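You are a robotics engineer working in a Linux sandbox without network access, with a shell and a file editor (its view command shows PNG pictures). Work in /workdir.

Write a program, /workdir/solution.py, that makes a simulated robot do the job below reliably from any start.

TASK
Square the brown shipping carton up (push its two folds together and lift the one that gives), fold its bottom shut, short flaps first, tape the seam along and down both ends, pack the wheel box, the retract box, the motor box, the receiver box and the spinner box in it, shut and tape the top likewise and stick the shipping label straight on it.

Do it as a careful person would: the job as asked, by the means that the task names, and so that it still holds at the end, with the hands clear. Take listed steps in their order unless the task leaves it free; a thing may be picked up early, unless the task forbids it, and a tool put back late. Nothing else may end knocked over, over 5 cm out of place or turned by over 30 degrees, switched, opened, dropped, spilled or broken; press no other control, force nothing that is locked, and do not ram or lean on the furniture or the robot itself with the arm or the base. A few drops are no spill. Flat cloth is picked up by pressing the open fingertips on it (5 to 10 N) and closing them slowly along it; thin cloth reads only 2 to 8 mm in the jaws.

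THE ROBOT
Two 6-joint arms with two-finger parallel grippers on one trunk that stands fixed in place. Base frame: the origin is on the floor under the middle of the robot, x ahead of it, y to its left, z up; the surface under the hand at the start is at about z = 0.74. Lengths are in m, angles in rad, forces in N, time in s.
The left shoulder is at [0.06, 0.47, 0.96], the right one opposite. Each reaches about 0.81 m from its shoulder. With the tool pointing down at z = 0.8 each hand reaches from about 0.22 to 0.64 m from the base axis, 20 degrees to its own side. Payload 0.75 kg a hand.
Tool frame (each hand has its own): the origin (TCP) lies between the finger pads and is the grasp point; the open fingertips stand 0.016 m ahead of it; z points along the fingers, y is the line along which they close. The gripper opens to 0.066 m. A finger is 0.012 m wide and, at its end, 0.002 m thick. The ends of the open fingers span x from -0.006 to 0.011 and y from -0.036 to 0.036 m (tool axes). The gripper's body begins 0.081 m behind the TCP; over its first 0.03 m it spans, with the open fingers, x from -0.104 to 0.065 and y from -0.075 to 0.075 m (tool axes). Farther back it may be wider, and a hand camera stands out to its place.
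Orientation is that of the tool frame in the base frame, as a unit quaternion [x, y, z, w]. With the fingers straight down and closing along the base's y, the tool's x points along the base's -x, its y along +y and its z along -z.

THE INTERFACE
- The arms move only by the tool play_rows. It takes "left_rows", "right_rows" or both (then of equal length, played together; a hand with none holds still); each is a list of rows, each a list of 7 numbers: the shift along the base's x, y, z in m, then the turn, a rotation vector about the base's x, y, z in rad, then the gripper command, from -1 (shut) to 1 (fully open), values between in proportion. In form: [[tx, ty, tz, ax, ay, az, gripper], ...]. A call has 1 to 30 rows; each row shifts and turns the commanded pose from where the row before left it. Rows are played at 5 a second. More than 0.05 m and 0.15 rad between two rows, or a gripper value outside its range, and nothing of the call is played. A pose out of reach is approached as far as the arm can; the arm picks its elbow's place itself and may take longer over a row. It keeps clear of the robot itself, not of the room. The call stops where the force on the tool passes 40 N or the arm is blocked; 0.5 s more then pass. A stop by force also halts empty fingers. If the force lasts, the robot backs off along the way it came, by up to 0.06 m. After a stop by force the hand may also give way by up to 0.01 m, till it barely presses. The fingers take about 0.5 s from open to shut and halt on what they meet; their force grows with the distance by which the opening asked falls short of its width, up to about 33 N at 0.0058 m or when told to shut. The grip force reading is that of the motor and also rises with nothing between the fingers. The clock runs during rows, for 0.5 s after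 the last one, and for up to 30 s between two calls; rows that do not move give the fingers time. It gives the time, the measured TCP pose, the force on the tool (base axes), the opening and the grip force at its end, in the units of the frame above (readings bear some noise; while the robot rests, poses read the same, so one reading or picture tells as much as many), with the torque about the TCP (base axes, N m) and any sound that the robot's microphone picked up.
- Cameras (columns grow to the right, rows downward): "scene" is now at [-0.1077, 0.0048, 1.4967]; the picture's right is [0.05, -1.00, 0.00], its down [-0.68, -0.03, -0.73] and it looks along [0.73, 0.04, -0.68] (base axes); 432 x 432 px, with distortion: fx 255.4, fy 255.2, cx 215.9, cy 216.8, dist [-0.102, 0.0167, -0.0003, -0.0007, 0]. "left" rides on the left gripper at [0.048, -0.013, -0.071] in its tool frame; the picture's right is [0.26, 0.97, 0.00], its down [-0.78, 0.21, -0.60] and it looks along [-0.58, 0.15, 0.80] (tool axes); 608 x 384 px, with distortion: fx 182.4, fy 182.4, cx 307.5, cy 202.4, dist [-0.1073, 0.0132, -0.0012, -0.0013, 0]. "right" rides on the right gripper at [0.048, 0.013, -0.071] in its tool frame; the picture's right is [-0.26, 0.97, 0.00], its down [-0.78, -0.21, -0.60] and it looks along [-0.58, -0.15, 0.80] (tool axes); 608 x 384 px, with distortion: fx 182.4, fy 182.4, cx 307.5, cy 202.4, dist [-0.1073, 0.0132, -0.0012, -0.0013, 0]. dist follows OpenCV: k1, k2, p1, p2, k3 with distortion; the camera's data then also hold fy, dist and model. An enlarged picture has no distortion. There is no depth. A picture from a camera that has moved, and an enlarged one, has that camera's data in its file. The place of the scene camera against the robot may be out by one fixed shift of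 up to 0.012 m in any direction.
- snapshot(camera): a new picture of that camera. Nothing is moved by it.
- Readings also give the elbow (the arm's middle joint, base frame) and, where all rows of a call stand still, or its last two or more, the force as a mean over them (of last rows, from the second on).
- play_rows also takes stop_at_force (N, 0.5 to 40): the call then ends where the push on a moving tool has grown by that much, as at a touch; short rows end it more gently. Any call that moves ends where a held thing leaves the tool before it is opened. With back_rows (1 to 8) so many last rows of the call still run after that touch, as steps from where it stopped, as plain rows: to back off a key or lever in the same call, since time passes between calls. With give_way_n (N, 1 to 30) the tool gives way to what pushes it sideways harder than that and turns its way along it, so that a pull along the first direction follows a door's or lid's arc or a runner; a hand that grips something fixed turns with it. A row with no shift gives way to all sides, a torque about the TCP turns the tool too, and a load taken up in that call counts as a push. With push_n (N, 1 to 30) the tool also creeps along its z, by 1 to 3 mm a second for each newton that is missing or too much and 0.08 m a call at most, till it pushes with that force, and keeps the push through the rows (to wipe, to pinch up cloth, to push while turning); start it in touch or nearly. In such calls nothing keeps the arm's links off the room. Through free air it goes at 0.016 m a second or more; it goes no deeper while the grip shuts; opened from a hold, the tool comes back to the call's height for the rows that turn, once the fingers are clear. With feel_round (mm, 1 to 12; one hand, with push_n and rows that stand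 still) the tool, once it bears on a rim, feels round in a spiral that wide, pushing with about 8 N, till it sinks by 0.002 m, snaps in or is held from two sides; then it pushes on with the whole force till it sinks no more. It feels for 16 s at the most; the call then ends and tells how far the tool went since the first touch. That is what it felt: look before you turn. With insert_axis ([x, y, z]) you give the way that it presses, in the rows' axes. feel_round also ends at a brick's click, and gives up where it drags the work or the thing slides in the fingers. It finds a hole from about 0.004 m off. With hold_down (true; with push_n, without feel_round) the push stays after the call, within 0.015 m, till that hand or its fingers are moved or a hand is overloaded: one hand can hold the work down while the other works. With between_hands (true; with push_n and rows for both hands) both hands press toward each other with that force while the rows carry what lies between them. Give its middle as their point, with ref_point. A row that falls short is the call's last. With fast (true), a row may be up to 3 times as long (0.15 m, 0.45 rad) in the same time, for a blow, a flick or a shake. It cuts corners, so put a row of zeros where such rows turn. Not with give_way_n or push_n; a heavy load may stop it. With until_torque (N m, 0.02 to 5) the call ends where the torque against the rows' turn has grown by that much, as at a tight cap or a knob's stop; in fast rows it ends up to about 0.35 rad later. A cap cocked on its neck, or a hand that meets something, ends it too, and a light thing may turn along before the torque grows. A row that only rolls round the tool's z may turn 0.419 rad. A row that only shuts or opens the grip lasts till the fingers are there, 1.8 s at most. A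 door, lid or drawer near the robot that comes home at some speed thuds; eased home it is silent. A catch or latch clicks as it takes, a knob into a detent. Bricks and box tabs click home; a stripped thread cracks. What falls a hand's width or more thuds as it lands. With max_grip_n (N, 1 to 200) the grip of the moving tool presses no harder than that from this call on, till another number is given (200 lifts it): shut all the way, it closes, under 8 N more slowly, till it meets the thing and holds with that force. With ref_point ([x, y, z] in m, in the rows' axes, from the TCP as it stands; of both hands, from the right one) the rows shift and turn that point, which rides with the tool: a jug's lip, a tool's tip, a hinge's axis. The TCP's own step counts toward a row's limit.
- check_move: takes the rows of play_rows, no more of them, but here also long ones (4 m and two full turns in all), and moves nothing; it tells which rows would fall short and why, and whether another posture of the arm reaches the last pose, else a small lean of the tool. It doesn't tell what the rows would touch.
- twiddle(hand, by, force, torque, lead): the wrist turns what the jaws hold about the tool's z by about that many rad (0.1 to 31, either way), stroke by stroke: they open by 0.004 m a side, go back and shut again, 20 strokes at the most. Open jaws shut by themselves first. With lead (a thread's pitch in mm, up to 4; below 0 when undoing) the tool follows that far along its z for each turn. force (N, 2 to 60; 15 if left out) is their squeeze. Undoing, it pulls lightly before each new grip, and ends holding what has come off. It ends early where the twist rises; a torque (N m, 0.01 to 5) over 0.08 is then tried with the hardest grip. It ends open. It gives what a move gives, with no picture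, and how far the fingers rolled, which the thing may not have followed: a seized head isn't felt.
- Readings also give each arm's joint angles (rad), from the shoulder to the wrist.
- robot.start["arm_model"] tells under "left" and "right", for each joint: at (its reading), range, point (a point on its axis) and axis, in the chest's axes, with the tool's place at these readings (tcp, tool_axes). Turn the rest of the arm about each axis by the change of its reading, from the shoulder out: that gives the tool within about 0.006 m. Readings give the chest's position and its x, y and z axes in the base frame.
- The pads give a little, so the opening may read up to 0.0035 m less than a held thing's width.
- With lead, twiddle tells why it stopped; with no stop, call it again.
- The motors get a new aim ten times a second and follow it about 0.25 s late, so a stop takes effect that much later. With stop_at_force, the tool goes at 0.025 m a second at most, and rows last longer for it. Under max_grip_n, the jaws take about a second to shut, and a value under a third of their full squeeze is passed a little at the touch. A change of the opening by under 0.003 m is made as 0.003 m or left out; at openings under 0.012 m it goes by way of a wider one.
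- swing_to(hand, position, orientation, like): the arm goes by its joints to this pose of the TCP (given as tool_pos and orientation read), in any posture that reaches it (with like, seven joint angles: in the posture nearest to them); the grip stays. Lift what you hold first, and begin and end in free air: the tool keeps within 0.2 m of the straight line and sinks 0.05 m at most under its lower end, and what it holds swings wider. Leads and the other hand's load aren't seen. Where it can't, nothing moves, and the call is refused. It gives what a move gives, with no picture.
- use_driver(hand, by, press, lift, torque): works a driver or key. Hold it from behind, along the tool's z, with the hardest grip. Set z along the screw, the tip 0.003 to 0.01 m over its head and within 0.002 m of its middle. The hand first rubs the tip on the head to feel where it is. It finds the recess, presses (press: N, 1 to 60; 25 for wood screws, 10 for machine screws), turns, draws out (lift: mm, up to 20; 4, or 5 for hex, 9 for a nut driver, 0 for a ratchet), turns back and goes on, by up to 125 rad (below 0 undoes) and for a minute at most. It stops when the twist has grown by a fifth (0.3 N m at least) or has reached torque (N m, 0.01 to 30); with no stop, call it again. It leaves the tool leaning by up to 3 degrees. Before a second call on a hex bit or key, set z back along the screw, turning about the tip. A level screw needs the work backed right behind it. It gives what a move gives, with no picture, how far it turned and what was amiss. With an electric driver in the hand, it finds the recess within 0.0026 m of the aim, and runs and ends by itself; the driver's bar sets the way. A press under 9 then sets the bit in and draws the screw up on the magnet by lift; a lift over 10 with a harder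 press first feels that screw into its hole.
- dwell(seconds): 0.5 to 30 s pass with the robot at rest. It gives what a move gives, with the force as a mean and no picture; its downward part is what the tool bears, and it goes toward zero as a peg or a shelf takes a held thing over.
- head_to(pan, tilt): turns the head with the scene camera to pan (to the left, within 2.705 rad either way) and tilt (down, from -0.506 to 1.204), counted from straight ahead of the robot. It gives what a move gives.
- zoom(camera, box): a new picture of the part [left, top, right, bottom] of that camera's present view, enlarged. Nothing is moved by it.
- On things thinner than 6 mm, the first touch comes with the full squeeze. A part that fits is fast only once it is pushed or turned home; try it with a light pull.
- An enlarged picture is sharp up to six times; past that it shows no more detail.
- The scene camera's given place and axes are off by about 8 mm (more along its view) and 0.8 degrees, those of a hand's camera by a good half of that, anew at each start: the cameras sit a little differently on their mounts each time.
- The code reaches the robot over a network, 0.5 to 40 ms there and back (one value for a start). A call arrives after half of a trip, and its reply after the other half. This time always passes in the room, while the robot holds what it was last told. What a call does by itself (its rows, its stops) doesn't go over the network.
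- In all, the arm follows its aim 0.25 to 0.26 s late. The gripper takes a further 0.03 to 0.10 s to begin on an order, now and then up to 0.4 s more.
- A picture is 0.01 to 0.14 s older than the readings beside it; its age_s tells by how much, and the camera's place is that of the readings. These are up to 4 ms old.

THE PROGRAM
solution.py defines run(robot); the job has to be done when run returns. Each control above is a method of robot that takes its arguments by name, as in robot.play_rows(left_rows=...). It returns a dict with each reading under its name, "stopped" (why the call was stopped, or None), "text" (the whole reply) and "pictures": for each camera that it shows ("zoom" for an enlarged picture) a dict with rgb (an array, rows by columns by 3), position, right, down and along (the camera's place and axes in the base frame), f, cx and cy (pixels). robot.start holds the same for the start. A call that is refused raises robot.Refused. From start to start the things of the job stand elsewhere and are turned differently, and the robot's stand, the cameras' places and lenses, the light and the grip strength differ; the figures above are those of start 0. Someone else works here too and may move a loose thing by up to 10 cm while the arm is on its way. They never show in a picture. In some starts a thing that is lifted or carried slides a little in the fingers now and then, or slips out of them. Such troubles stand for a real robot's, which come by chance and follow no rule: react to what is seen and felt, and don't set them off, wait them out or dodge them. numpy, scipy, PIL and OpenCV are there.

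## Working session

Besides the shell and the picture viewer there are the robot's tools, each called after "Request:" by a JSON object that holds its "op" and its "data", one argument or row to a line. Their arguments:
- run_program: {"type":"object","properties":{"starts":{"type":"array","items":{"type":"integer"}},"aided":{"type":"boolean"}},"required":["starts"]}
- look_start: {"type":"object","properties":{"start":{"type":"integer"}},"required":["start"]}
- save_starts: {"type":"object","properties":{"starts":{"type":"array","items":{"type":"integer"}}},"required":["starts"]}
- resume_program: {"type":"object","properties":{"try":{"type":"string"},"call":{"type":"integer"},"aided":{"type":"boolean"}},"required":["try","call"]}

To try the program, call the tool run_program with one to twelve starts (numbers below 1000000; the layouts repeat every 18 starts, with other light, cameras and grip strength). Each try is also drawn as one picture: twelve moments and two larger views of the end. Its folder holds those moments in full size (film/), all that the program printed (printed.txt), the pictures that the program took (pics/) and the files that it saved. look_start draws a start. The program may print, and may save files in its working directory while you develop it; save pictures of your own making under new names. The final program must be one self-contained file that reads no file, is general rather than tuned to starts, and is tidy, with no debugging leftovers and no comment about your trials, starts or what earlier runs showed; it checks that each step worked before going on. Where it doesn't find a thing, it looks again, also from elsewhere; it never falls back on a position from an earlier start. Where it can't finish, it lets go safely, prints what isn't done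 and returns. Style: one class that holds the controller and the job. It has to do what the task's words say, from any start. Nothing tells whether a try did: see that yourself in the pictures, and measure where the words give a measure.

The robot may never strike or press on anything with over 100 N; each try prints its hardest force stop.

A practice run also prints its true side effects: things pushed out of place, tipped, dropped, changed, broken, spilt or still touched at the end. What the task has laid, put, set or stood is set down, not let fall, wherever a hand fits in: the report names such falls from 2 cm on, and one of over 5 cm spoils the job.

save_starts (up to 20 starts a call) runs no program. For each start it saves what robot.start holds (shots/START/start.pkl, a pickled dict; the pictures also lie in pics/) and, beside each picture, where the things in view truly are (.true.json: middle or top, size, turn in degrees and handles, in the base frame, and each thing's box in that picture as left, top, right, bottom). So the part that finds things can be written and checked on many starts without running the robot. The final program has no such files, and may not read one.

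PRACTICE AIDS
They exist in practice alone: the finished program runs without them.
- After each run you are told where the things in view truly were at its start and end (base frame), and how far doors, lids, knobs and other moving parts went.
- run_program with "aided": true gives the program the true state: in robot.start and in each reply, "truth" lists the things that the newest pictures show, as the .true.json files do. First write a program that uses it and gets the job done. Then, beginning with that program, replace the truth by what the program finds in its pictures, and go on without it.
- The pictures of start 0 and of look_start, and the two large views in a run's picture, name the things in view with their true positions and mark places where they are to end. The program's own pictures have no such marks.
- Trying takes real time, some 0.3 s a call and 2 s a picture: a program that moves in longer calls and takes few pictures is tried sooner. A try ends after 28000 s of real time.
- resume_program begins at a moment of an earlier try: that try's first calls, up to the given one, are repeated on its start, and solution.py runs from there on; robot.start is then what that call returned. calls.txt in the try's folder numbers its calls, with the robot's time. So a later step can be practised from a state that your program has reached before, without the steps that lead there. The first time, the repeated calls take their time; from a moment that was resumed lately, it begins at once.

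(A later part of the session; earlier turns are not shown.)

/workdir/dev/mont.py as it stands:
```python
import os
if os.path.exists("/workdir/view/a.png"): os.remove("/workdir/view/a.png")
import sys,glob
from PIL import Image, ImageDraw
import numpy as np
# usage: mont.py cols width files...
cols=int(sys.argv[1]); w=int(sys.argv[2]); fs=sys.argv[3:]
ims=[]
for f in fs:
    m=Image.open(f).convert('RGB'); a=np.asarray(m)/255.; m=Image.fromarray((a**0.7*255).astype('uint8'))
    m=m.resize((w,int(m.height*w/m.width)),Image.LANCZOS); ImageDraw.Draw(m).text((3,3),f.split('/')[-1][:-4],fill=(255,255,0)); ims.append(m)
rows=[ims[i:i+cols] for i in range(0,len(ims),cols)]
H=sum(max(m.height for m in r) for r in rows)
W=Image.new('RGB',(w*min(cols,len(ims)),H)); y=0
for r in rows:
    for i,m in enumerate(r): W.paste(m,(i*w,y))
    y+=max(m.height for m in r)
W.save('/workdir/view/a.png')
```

Request:
{"op": "resume_program", "data": {
  "try": "108_start61",
  "call": 247,
  "aided": true
}}

```text
start 61: the program ran to its end; ended at 316 s after 3 calls; force stops 0; side effects: tape gun is still touched; picture: runs/110_start61/film.png
truly, at the start (base frame, m): wheel box middle [0.61, -0.226, 0.755], turned 37.0 degrees; brown shipping carton inside top [0.412, 0.118, 0.828], turned -99.0 degrees; retract box middle [0.491, -0.27, 0.756], turned -21.0 degrees; motor box middle [0.35, -0.372, 0.76], turned -75.0 degrees; receiver box middle [0.386, -0.247, 0.752], turned -58.0 degrees; spinner box middle [0.459, -0.361, 0.761], turned -88.0 degrees; shipping label middle [0.536, 0.469, 0.815], turned -88.0 degrees; brown shipping carton left bottom flap middle [0.372, 0.159, 0.749], turned to 0.0 degrees (shut 90.0, open 0.0); brown shipping carton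 front bottom flap middle [0.363, 0.125, 0.742], turned to 0.0 degrees (shut 90.0, open 0.0); brown shipping carton left wall middle [0.461, 0.146, 0.749], turned to 2.0 degrees (shut 90.0, open 0.0); brown shipping carton back bottom flap middle [0.337, -0.043, 0.752], turned to 0.0 degrees (shut 90.0, open 0.0); brown shipping carton back wall middle [0.43, -0.057, 0.752], turned to 178.0 degrees (shut 90.0, open 0.0); red tape gun middle [0.425, 0.32, 0.769], turned 0.0 degrees; brown shipping carton left top flap middle [0.55, 0.132, 0.749], turned to 0.0 degrees (shut 90.0, open 0.0); brown shipping carton front top flap middle [0.548, 0.097, 0.742], turned to 0.0 degrees (shut 90.0, open 0.0); brown shipping carton back top flap middle [0.523, -0.071, 0.752], turned to 0.0 degrees (shut 90.0, open 0.0)
truly, at the end (base frame, m): brown shipping carton middle [0.305, 0.131, 0.876], turned -138.0 degrees; wheel box middle [0.61, -0.226, 0.755], turned 37.0 degrees; brown shipping carton inside top [0.363, 0.067, 0.921], turned -138.0 degrees; retract box middle [0.493, -0.271, 0.756], turned -22.0 degrees; motor box middle [0.35, -0.372, 0.76], turned -75.0 degrees; receiver box middle [0.386, -0.247, 0.752], turned -58.0 degrees; spinner box middle [0.459, -0.361, 0.761], turned -88.0 degrees; shipping label middle [0.536, 0.469, 0.815], turned -88.0 degrees; red tape gun middle [0.316, 0.319, 1.013], turned 0.0 degrees; brown shipping carton front bottom flap middle [0.334, 0.099, 0.927], turned to 90.2 degrees (shut 90.0, open 0.0); brown shipping carton left bottom flap middle [0.425, 0.121, 0.922], turned to 91.1 degrees (shut 90.0, open 0.0); brown shipping carton left wall middle [0.456, 0.151, 0.876], turned to 92.1 degrees (shut 90.0, open 0.0); brown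 shipping carton back bottom flap middle [0.397, 0.039, 0.927], turned to 90.3 degrees (shut 90.0, open 0.0); brown shipping carton right bottom flap middle [0.306, 0.018, 0.922], turned to 91.9 degrees (shut 90.0, open 0.0); brown shipping carton front top flap middle [0.306, 0.13, 0.783], turned to 1.5 degrees (shut 90.0, open 0.0); brown shipping carton right wall middle [0.275, -0.013, 0.876], turned to 92.1 degrees (shut 90.0, open 0.0)
truly, parts that move: brown shipping carton left bottom flap turns from 90 (shut) to 0 (open) degrees: 0 at the start, 0 to 172 on the way, 91.1 at the end; brown shipping carton front bottom flap turns from 90 (shut) to 0 (open) degrees: 0 at the start, -3.5 to 90.3 on the way, 90.2 at the end; brown shipping carton left wall turns from 90 (shut) to 0 (open) degrees: 2 at the start, 2 to 109.7 on the way, 92.1 at the end; brown shipping carton back bottom flap turns from 90 (shut) to 0 (open) degrees: 0 at the start, -21 to 90.3 on the way, 90.3 at the end; brown shipping carton back wall turns from 90 (shut) to 0 (open) degrees: 178 at the start, 70.3 to 178 on the way, 87.9 at the end; brown shipping carton left top flap turns from 90 (shut) to 0 (open) degrees: 0 at the start, -1.2 to 0 on the way, -1 at the end; brown shipping carton front top flap turns from 90 (shut) to 0 (open) degrees: 0 at the start, 0 to 4.4 on the way, 1.5 at the end; brown shipping carton back top flap turns from 90 (shut) to 0 (open) degrees: 0 at the start, -3.1 to 2.4 on the way, -0.4 at the end
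```

```bash
cd /workdir; cat runs/109_start64/printed.txt runs/110_start61/printed.txt | grep -v '^ *$' | cut -c1-200; python3 dev/mont.py 4 320 runs/109_start64/a?.png runs/109_start64/b2.png runs/110_start61/a?.png
```

```text
     wheel box {'centre': [0.494, -0.226, 0.771], 'yaw': -149.0, 'tilt': 23}
     wheel box {'centre': [0.497, -0.225, 0.868], 'yaw': -149.0, 'tilt': 23}
     wheel box {'centre': [0.497, -0.224, 0.975], 'yaw': -149.0, 'tilt': 23}
     wheel box {'centre': [0.399, -0.321, 0.984], 'yaw': -149.0, 'tilt': 22}
     red tape gun {'centre': [0.316, 0.319, 1.013], 'yaw': 0.0, 'tilt': 82}
[187]  | l p 301,298,1077 e -2,-1,1 r 2,2,-1 g 22 | r p 329,-381,1064 e -1,-1,4 r -0,2,0 g 66
```

View /workdir/view/a.png

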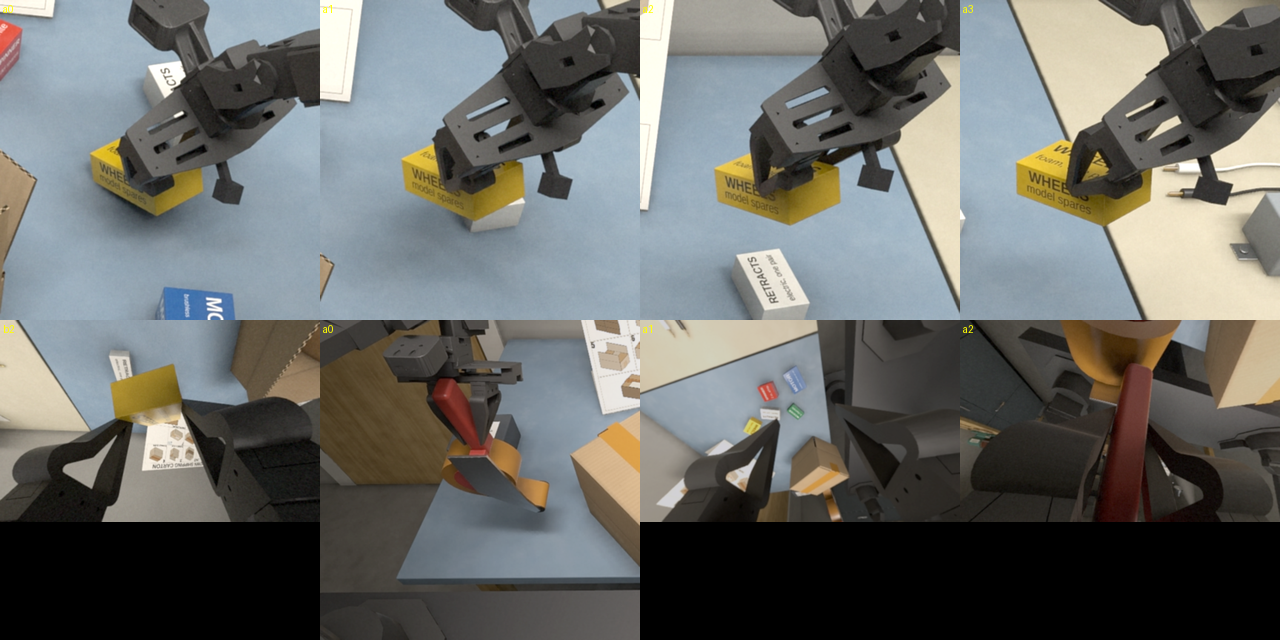

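```bash
cd /workdir; wc -l src/*.py; cat src/a_geometry.py src/c_arms.py
```

```text
  173 src/a_geometry.py
  228 src/b_vision.py
  232 src/c_arms.py
  148 src/d_sight.py
  408 src/e_carton.py
  224 src/f_tape.py
  213 src/g_pack.py
  112 src/h_label.py
   62 src/y_job.py
    4 src/z_run.py
 1804 total
"""Set up a flat shipping carton, tape its bottom, pack five boxes in it, tape its top and label it.

Things are found by laying models of their outlines on the pictures. The joints are soft, so moves are planned
in joint angles, with leads for friction and load, after the joints' errors have been measured with the cameras.
A pose is a pair of position and rotation matrix in the base frame. Angles are in degrees, but those of joints in rad.
"""
import itertools
import re

import cv2
import numpy as np
from scipy.ndimage import gaussian_filter, map_coordinates, maximum_filter
from scipy.optimize import least_squares
from scipy.spatial.transform import Rotation

HANDS = ('left', 'right')
CAMERAS = ('scene',) + HANDS
SIDE = {'left': 1, 'right': -1}
X, Y, Z = np.eye(3)
TABLE = 0.74

# Arm: joint limits, stiffness (N m/rad) and the lag that friction causes (rad).
LOW = np.array([-3.054, -1.815, 0.035, -3.054, -1.833, -3.054])
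HIGH = np.array([3.054, 1.222, 3.107, 3.054, 2.199, 3.054])
STIFFNESS = np.array([50.0, 250.0, 240.0, 70.0, 40.0, 10.0])
FRICTION = np.array([0.002, 0.012, 0.006, 0.004, 0.005, 0.004])
MAX_TRIM = np.array([0.16, 0.07, 0.05, 0.08, 0.12, 0.25])
TIP = 0.016


def vec(*values):
    return np.array(values, float)


def unit(v):
    return v / np.linalg.norm(v)


def sin(degrees):
    return np.sin(np.radians(degrees))


def cos(degrees):
    return np.cos(np.radians(degrees))


def heading(degrees):
    return vec(cos(degrees), sin(degrees), 0)


def bearing(v):
    return np.degrees(np.arctan2(v[1], v[0]))


def wrap(degrees, period=360):
    return (degrees + period / 2) % period - period / 2


def spin(rotvec):
    return cv2.Rodrigues(np.asarray(rotvec, float))[0]


def turn(axis, degrees):
    return spin(axis * np.radians(degrees))


def rotvec_of(R):
    return Rotation.from_matrix(R).as_rotvec()


def frame(z, x=None, y=None):
    """Tool axes with the fingers along z, and x or y as near to the given way as can be."""
    z = unit(z)
    x = np.cross(y, z) if x is None else x
    x = unit(x - z * (x @ z))
    return np.column_stack([x, np.cross(z, x), z])


def leaning(lean, x=None, y=None):
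    """Tool axes with the fingers down, the wrist leaning the way of `lean` by its length in degrees."""
    angle = np.linalg.norm(lean)
    return frame(-Z * cos(angle) - lean * sin(angle) / max(angle, 1e-9), x, y)


def tip_at(point, R, x=0.0, y=0.0):
    """The pose that puts this place of the fingertips on the point."""
    return point - R @ vec(x, y, TIP), R


def shoulder(hand):
    return vec(0.06, 0.47 * SIDE[hand], 0.96)


def stretch(hand, pose):
    """The wrist's distance from the shoulder."""
    return np.linalg.norm(placed(pose, -Z * 0.2) - shoulder(hand))


def within_reach(hand, pose, most=0.595):
    """The pose, drawn level towards the shoulder as far as need be."""
    out = placed(pose, -Z * 0.2) - shoulder(hand)
    share = np.sqrt(most**2 - out[2] ** 2) / np.linalg.norm(out[:2])
    return shifted(pose, out * vec(1, 1, 0) * min(share - 1, 0))


def forward(hand, q):
    s = -SIDE[hand]
    R = spin(Z * s * q[0]) @ spin(Y * q[1])
    p = shoulder(hand) + R @ vec(0.0596, 0, 0.3)
    R = R @ spin(Y * q[2])
    p = p + R[:, 2] * 0.3
    R = R @ spin(Z * s * q[3]) @ spin(Y * q[4]) @ spin(Z * s * q[5])
    return p + R[:, 2] * 0.2, R


def arm_angles(hand, pose):
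    """The three joint angles that bring the wrist to its place for a pose, or towards it."""
    upper, kink = np.hypot(0.0596, 0.3), np.arctan2(0.0596, 0.3)
    w = placed(pose, -Z * 0.2) - shoulder(hand)
    d = np.clip(np.linalg.norm(w), 0.05, upper + 0.2995)
    return vec(-SIDE[hand] * np.arctan2(w[1], w[0]),
               np.arctan2(np.hypot(w[0], w[1]), w[2]) - np.arccos((upper**2 + d * d - 0.09) / (2 * upper * d)) - kink,
               np.pi - np.arccos((upper**2 + 0.09 - d * d) / (0.6 * upper)) + kink)


def inverse(hand, pose):
    """Joint angles for a pose, with the wrist bent down; None if out of reach."""
    s, q = -SIDE[hand], arm_angles(hand, pose)
    M = (spin(Z * s * q[0]) @ spin(Y * (q[1] + q[2]))).T @ pose[1]
    q = np.r_[q, s * np.arctan2(M[1, 2], M[0, 2]), np.arccos(np.clip(M[2, 2], -1, 1)), s * np.arctan2(M[2, 1], -M[2, 0])]
    return q if stretch(hand, pose) < 0.6053 and np.all(q > LOW + 0.02) and np.all(q < HIGH - 0.02) else None


def offset(a, b):
    """Shift and turn from pose a to pose b."""
    return np.r_[b[0] - a[0], rotvec_of(b[1] @ a[1].T)]


def jacobian(hand, q):
    here = forward(hand, q)
    return np.column_stack([offset(here, forward(hand, q + d)) for d in np.eye(6) * 1e-4]) * 1e4


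def between(a, b, t):
    d = offset(a, b) * t
    return a[0] + d[:3], spin(d[3:]) @ a[1]


def steps(a, b, shift, angle):
    d = offset(a, b)
    return max(1, int(np.ceil(max(np.linalg.norm(d[:3]) / shift, np.linalg.norm(d[3:]) / angle))))


def shifted(pose, shift):
    return pose[0] + shift, pose[1]


def compose(a, b):
    return a[0] + a[1] @ b[0], a[1] @ b[1]


def invert(pose):
    return -pose[1].T @ pose[0], pose[1].T


def nudged(pose, change):
    """The pose shifted and turned in its own axes."""
    return compose(pose, (change[:3], spin(change[3:6])))


def in_step(stages):
    """Turn a list of the hands' poses into a list of poses for each hand."""
    return {h: [stage[h] for stage in stages] for h in stages[0]}


# Where the carton is worked on: x, y and the way of its seam.
FLAT_X = 0.445
STAND_PLACE = vec(0.375, 0.02, 90)
TAPE_PLACE = vec(0.37, 0.06, 41)
TURN_PLACE = vec(0.38, 0.02, 47)

# Two stacks that leave the near short flap room to swing. For each box: the box under it, how far behind
# its middle it is held, and its middle along the seam with the hand's lean, as it sinks and as it is let go.
STOWAGE = {'wheel': (None, 0.016, (0.04, 28), (0.072, 30)), 'retract': ('wheel', 0.016, (0.04, 28), (0.072, 30)),
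           'motor': (None, 0.0, (-0.022, 15), (-0.008, 18)), 'receiver': ('retract', 0.012, (0.04, 28), (0.072, 31)),
           'spinner': ('motor', 0.0, (-0.012, 18), (0.007, 18))}

# Joint angles from which the hand cameras look at the flat carton.
OUTLOOKS = np.array([[0.5, 0.6, 1.0, 0.35, 1.7, -0.3], [0.0, 0.33, 1.7, 0.74, 1.38, -1.36], [0.27, 0.34, 1.76, 0.68, 1.11, -2.1],
                     [0.55, -0.04, 2.2, 0.52, 0.51, -1.02], [0.75, 0.17, 1.9, 0.0, 0.67, 0.22], [0.65, 0.09, 2.0, -0.05, 0.66, 1.36],
                     [1.1, 0.06, 1.76, -0.55, 1.17, 1.13], [0.62, 0.5, 1.1, -0.08, 1.62, 1.3]])


class Packer:
    def __init__(self, robot):
        self.robot = robot
        self.now = robot.start
        self.bias = {h: np.zeros(6) for h in HANDS}  # true joint angles less their readings
        self.trim = {h: np.zeros(6) for h in HANDS}  # lead of the aim that carries the load
        self.lead = {h: np.zeros(6) for h in HANDS}  # lead of the aim that overcomes friction
        self.aim = {h: self.reading(h) for h in HANDS}  # what the motors were last told
        self.goal = {h: self.joints(h) for h in HANDS}  # where the joints are meant to be
        self.jaws = {h: 1.0 for h in HANDS}
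        self.heard = ''
        self.adrift = set()  # hands whose aim the robot has cut short
        self.gain = {c: np.ones(3) for c in CAMERAS}  # white balance
        self.slip = {c: np.zeros(6) for c in CAMERAS}  # errors of the cameras on their mounts
        self.lens = {}
        self.stance = 'lying'
        self.place = vec(0.42, 0.01, 90, 2)  # the carton's x, y, way of its seam and angle between its walls
        self.gun = None  # the tape gun's pose in the left hand
        self.gun_home = self.gun_place = None  # where it belongs while it is away, and where it was lifted from
        self.strips = []  # for each strip of tape on the seam, whether it was heard to stay whole
        self.box_home = None  # the right hand's pose where it picked up the box that it holds
        self.label = 'on its feeder'  # later 'held', then 'laid'
        self.upper, self.lower = np.zeros(4), np.zeros(4)  # angles of the carton's flaps
        self.expected = []  # the state that the carton is being brought into, till it is seen

    # Arms

    def call(self, name, **arguments):
        reply = getattr(self.robot, name)(**arguments)
        if 'left_tool_pos' in reply:
            self.now = reply
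        self.heard += ' '.join(line for line in reply['text'].splitlines() if line.startswith('heard'))
        return reply

    def reading(self, hand):
        return np.array(self.now[hand + '_tool_pos']), Rotation.from_quat(self.now[hand + '_orientation']).as_matrix()

    def joints(self, hand):
        return np.delete(self.now[hand + '_joint angles'], 2) + self.bias[hand]

    def pose(self, hand):
        return forward(hand, self.joints(hand))

    def target(self, hand):
        return forward(hand, self.goal[hand])

    def gap(self, hand):
        return self.now[hand + '_finger_gap']

    def laden(self, hand):
        return self.box_home if hand == 'right' else self.gun or self.label == 'held'

    def span(self):
        """The distance between the two hands' fingertips."""
        left, right = (placed(self.pose(h), Z * TIP) for h in HANDS)
        return np.linalg.norm(left - right)

    def solve(self, hand, pose):
        """Joint angles for the pose, or for one a little short of it where the arm is stretched."""
        for most in np.arange(0.603, 0.55, -0.003):
            reached = within_reach(hand, pose, most)
            if np.linalg.norm(reached[0] - pose[0]) < 0.03 and (q := inverse(hand, reached)) is not None:
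                return q
        raise RuntimeError(f'the {hand} hand cannot reach {pose[0].round(3)}')

    def drive(self, paths, push={}, again=4):
        """Play lists of joint angles, one per hand, with the leads for load and friction added.

        A nearly straight elbow is moved slowly, since its friction reads as a great force there.
        """
        rows, stages = {h: [] for h in paths}, []
        last, gaps = {h: self.joints(h) for h in paths}, {h: self.gap(h) for h in paths}
        for i in range(max(map(len, paths.values()))):
            aims, parts = {}, 1
            for h, path in paths.items():
                q = self.goal[h] = path[min(i, len(path) - 1)]
                way = q - last[h]
                self.lead[h] = np.where(np.abs(way) > 0.002, FRICTION * np.sign(way), self.lead[h] * (i > 0))
                last[h] = q
                parts = max(parts, int(abs(way[2]) / (0.02 + 0.3 * max(q[2] - 0.5, 0) ** 2)))
                lead = self.trim[h] + self.lead[h] + self.strain(h, push.get(h, np.zeros(3)))
                aims[h] = forward(h, np.clip(q - self.bias[h] + lead, LOW, HIGH))
            parts = max(parts, *(steps(self.aim[h], aims[h], 0.049, 0.147) for h in paths))
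            stages += [i] * parts
            for h in paths:
                rows[h] += [[*map(float, offset(self.aim[h], aims[h]) / parts), float(self.jaws[h])]] * parts
                self.aim[h] = aims[h]
        for first in range(0, len(stages), 30):
            reply = self.call('play_rows', **{h + '_rows': rows[h][first:first + 30] for h in paths})
            reason = reply['stopped']
            if 'hand out of reach' in reply['text']:
                self.adrift |= set(paths)
                if any(np.linalg.norm(self.reading(h)[0] - self.aim[h][0]) > 0.03 for h in paths):
                    reason = reason or 'out of reach'
            if reason:
                self.adrift |= set(paths)
                self.aim.update({h: self.reading(h) for h in paths})
                row = re.search(r'row (\d+).*left the tool', reason)
                if row and again and all(self.gap(h) > 0.3 * gaps[h] - 0.0003 for h in paths):
                    i = stages[first + int(row[1]) - 1]
                    return self.drive({h: path[min(i, len(path) - 1):] for h, path in paths.items()}, push, again - 1)
                self.goal.update({h: self.joints(h) for h in paths})
                self.relax(*paths)
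                raise RuntimeError(f'a move was cut short ({reason})')

    def route(self, paths, shift, angle):
        """Joint angles along straight lines through lists of poses, in step for both hands."""
        paths = {h: path if isinstance(path, list) else [path] for h, path in paths.items()}
        here = {h: self.target(h) for h in paths}
        out = {h: [] for h in paths}
        for i in range(max(map(len, paths.values()))):
            there = {h: path[min(i, len(path) - 1)] for h, path in paths.items()}
            count = max(steps(here[h], there[h], shift, angle) for h in paths)
            for h in paths:
                out[h] += [self.solve(h, between(here[h], there[h], (k + 1) / count)) for k in range(count)]
            here = there
        return out

    def glide(self, shift=0.03, push={}, **paths):
        """Move along straight lines through poses, without feedback on the way; `push` gives forces to put on."""
        self.drive(self.route(paths, shift, 0.12), push)

    def travel(self, **poses):
        """Move through free air, joint by joint, without dipping."""
        def joints_at(t):
            q = q0 + (q1 - q0) * t
            passing = forward(h, q)
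            dip = between(self.target(h), forward(h, q1), t)[0][2] - passing[0][2]
            return np.r_[arm_angles(h, within_reach(h, shifted(passing, Z * dip), 0.6)), q[3:]] if dip > 0.002 else q

        paths = {}
        for h, pose in poses.items():
            q0, q1 = self.goal[h], self.solve(h, pose)
            marks = [forward(h, joints_at(t)) for t in np.linspace(0, 1, 11)]
            count = max(steps(a, b, 0.004, 0.013) for a, b in zip(marks, marks[1:]))
            paths[h] = [joints_at((k + 1) / count) for k in range(count)]
        self.drive(paths)

    def learn_load(self, hand):
        """Take over as load whatever part of the joints' lag friction cannot explain."""
        q = inverse(hand, self.aim[hand])
        if q is not None:
            lag = q + self.bias[hand] - self.joints(hand) - self.strain(hand, np.zeros(3))
            self.trim[hand] = np.clip(np.clip(self.trim[hand], lag - FRICTION, lag + FRICTION), -MAX_TRIM, MAX_TRIM)

    def strain(self, hand, push):
        """How far the joints give under a push of the fingertips or the roller, and under the gun's weight."""
        J, R = jacobian(hand, self.goal[hand]), self.target(hand)[1]
        loads = [(Z * TIP, push)]
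        if hand == 'left' and self.gun:
            loads = [(self.gun[0], push), (placed(self.gun, GUN_CENTRE), Z * GUN_WEIGHT)]
        return sum(np.r_[force, np.cross(R @ point, force)] for point, force in loads) @ J / STIFFNESS

    def relax(self, *hands):
        for h in hands:
            self.trim[h] = np.zeros(6)

    def creep(self, shift, **paths):
        """Move through poses in short steps, making up for the load."""
        route = self.route(paths, shift, shift * 10)
        for qs in zip(*route.values()):
            for h in route:
                self.learn_load(h)
            self.drive({h: [q] for h, q in zip(route, qs)})

    def miss(self, hand):
        return offset(self.target(hand), self.pose(hand))

    def settle(self, *hands, within=0.002, tries=4):
        for _ in range(tries):
            late = [h for h in hands if np.linalg.norm(self.miss(h) * vec(1, 1, 1, 0.1, 0.1, 0.1)) > within]
            if not late:
                return
            for h in late:
                self.learn_load(h)
            self.drive({h: [self.goal[h]] for h in late})

    def grip(self, rows=3, most=200, **jaws):
        self.jaws.update(jaws)
        self.call('play_rows', max_grip_n=most, **{h + '_rows': [[0.0] * 6 + [float(g)]] * rows for h, g in jaws.items()})

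    def swing(self, hand, pose):
        """Give the motors a fresh aim."""
        q = self.goal[hand] = self.solve(hand, pose)
        self.adrift.discard(hand)
        p, R = self.aim[hand] = forward(hand, q - self.bias[hand])
        self.call('swing_to', hand=hand, position=p.tolist(), orientation=Rotation.from_matrix(R).as_quat().tolist(),
                  like=np.insert(q - self.bias[hand], 2, 0).tolist())

    def rise(self, height, *hands):
        """Lift the hands straight up; where a wrist cannot keep the hand's way, it stays as it is."""
        self.relax(*hands)
        paths = {}
        for h in hands:
            q = self.goal[h]
            while (pose := forward(h, q))[0][2] < height - 0.01 and len(paths.setdefault(h, [])) < 15:
                pose = within_reach(h, shifted(pose, Z * min(0.04, height - pose[0][2])), max(0.57, stretch(h, pose) - 0.005))
                new = inverse(h, pose)
                q = np.r_[arm_angles(h, pose), q[3:]] if new is None or new[4] < 0.2 or np.abs(new - q).max() > 0.6 else new
                paths[h].append(q)
        if paths:
            self.drive(paths)

    def park(self, *hands):
        """Out of the way, with the hand cameras facing the middle of the table."""
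        self.relax(*hands)
        self.jaws.update({h: 1 for h in hands if not self.laden(h)})
        poses = {h: (vec(0.33, 0.38 * SIDE[h], 1.06), frame(-Z, x=Y * SIDE[h])) for h in hands}
        self.travel(**poses)
        for h in hands:
            if h in self.adrift or np.abs(self.joints(h) - self.goal[h]).max() > 0.4:
                self.swing(h, poses[h])
```

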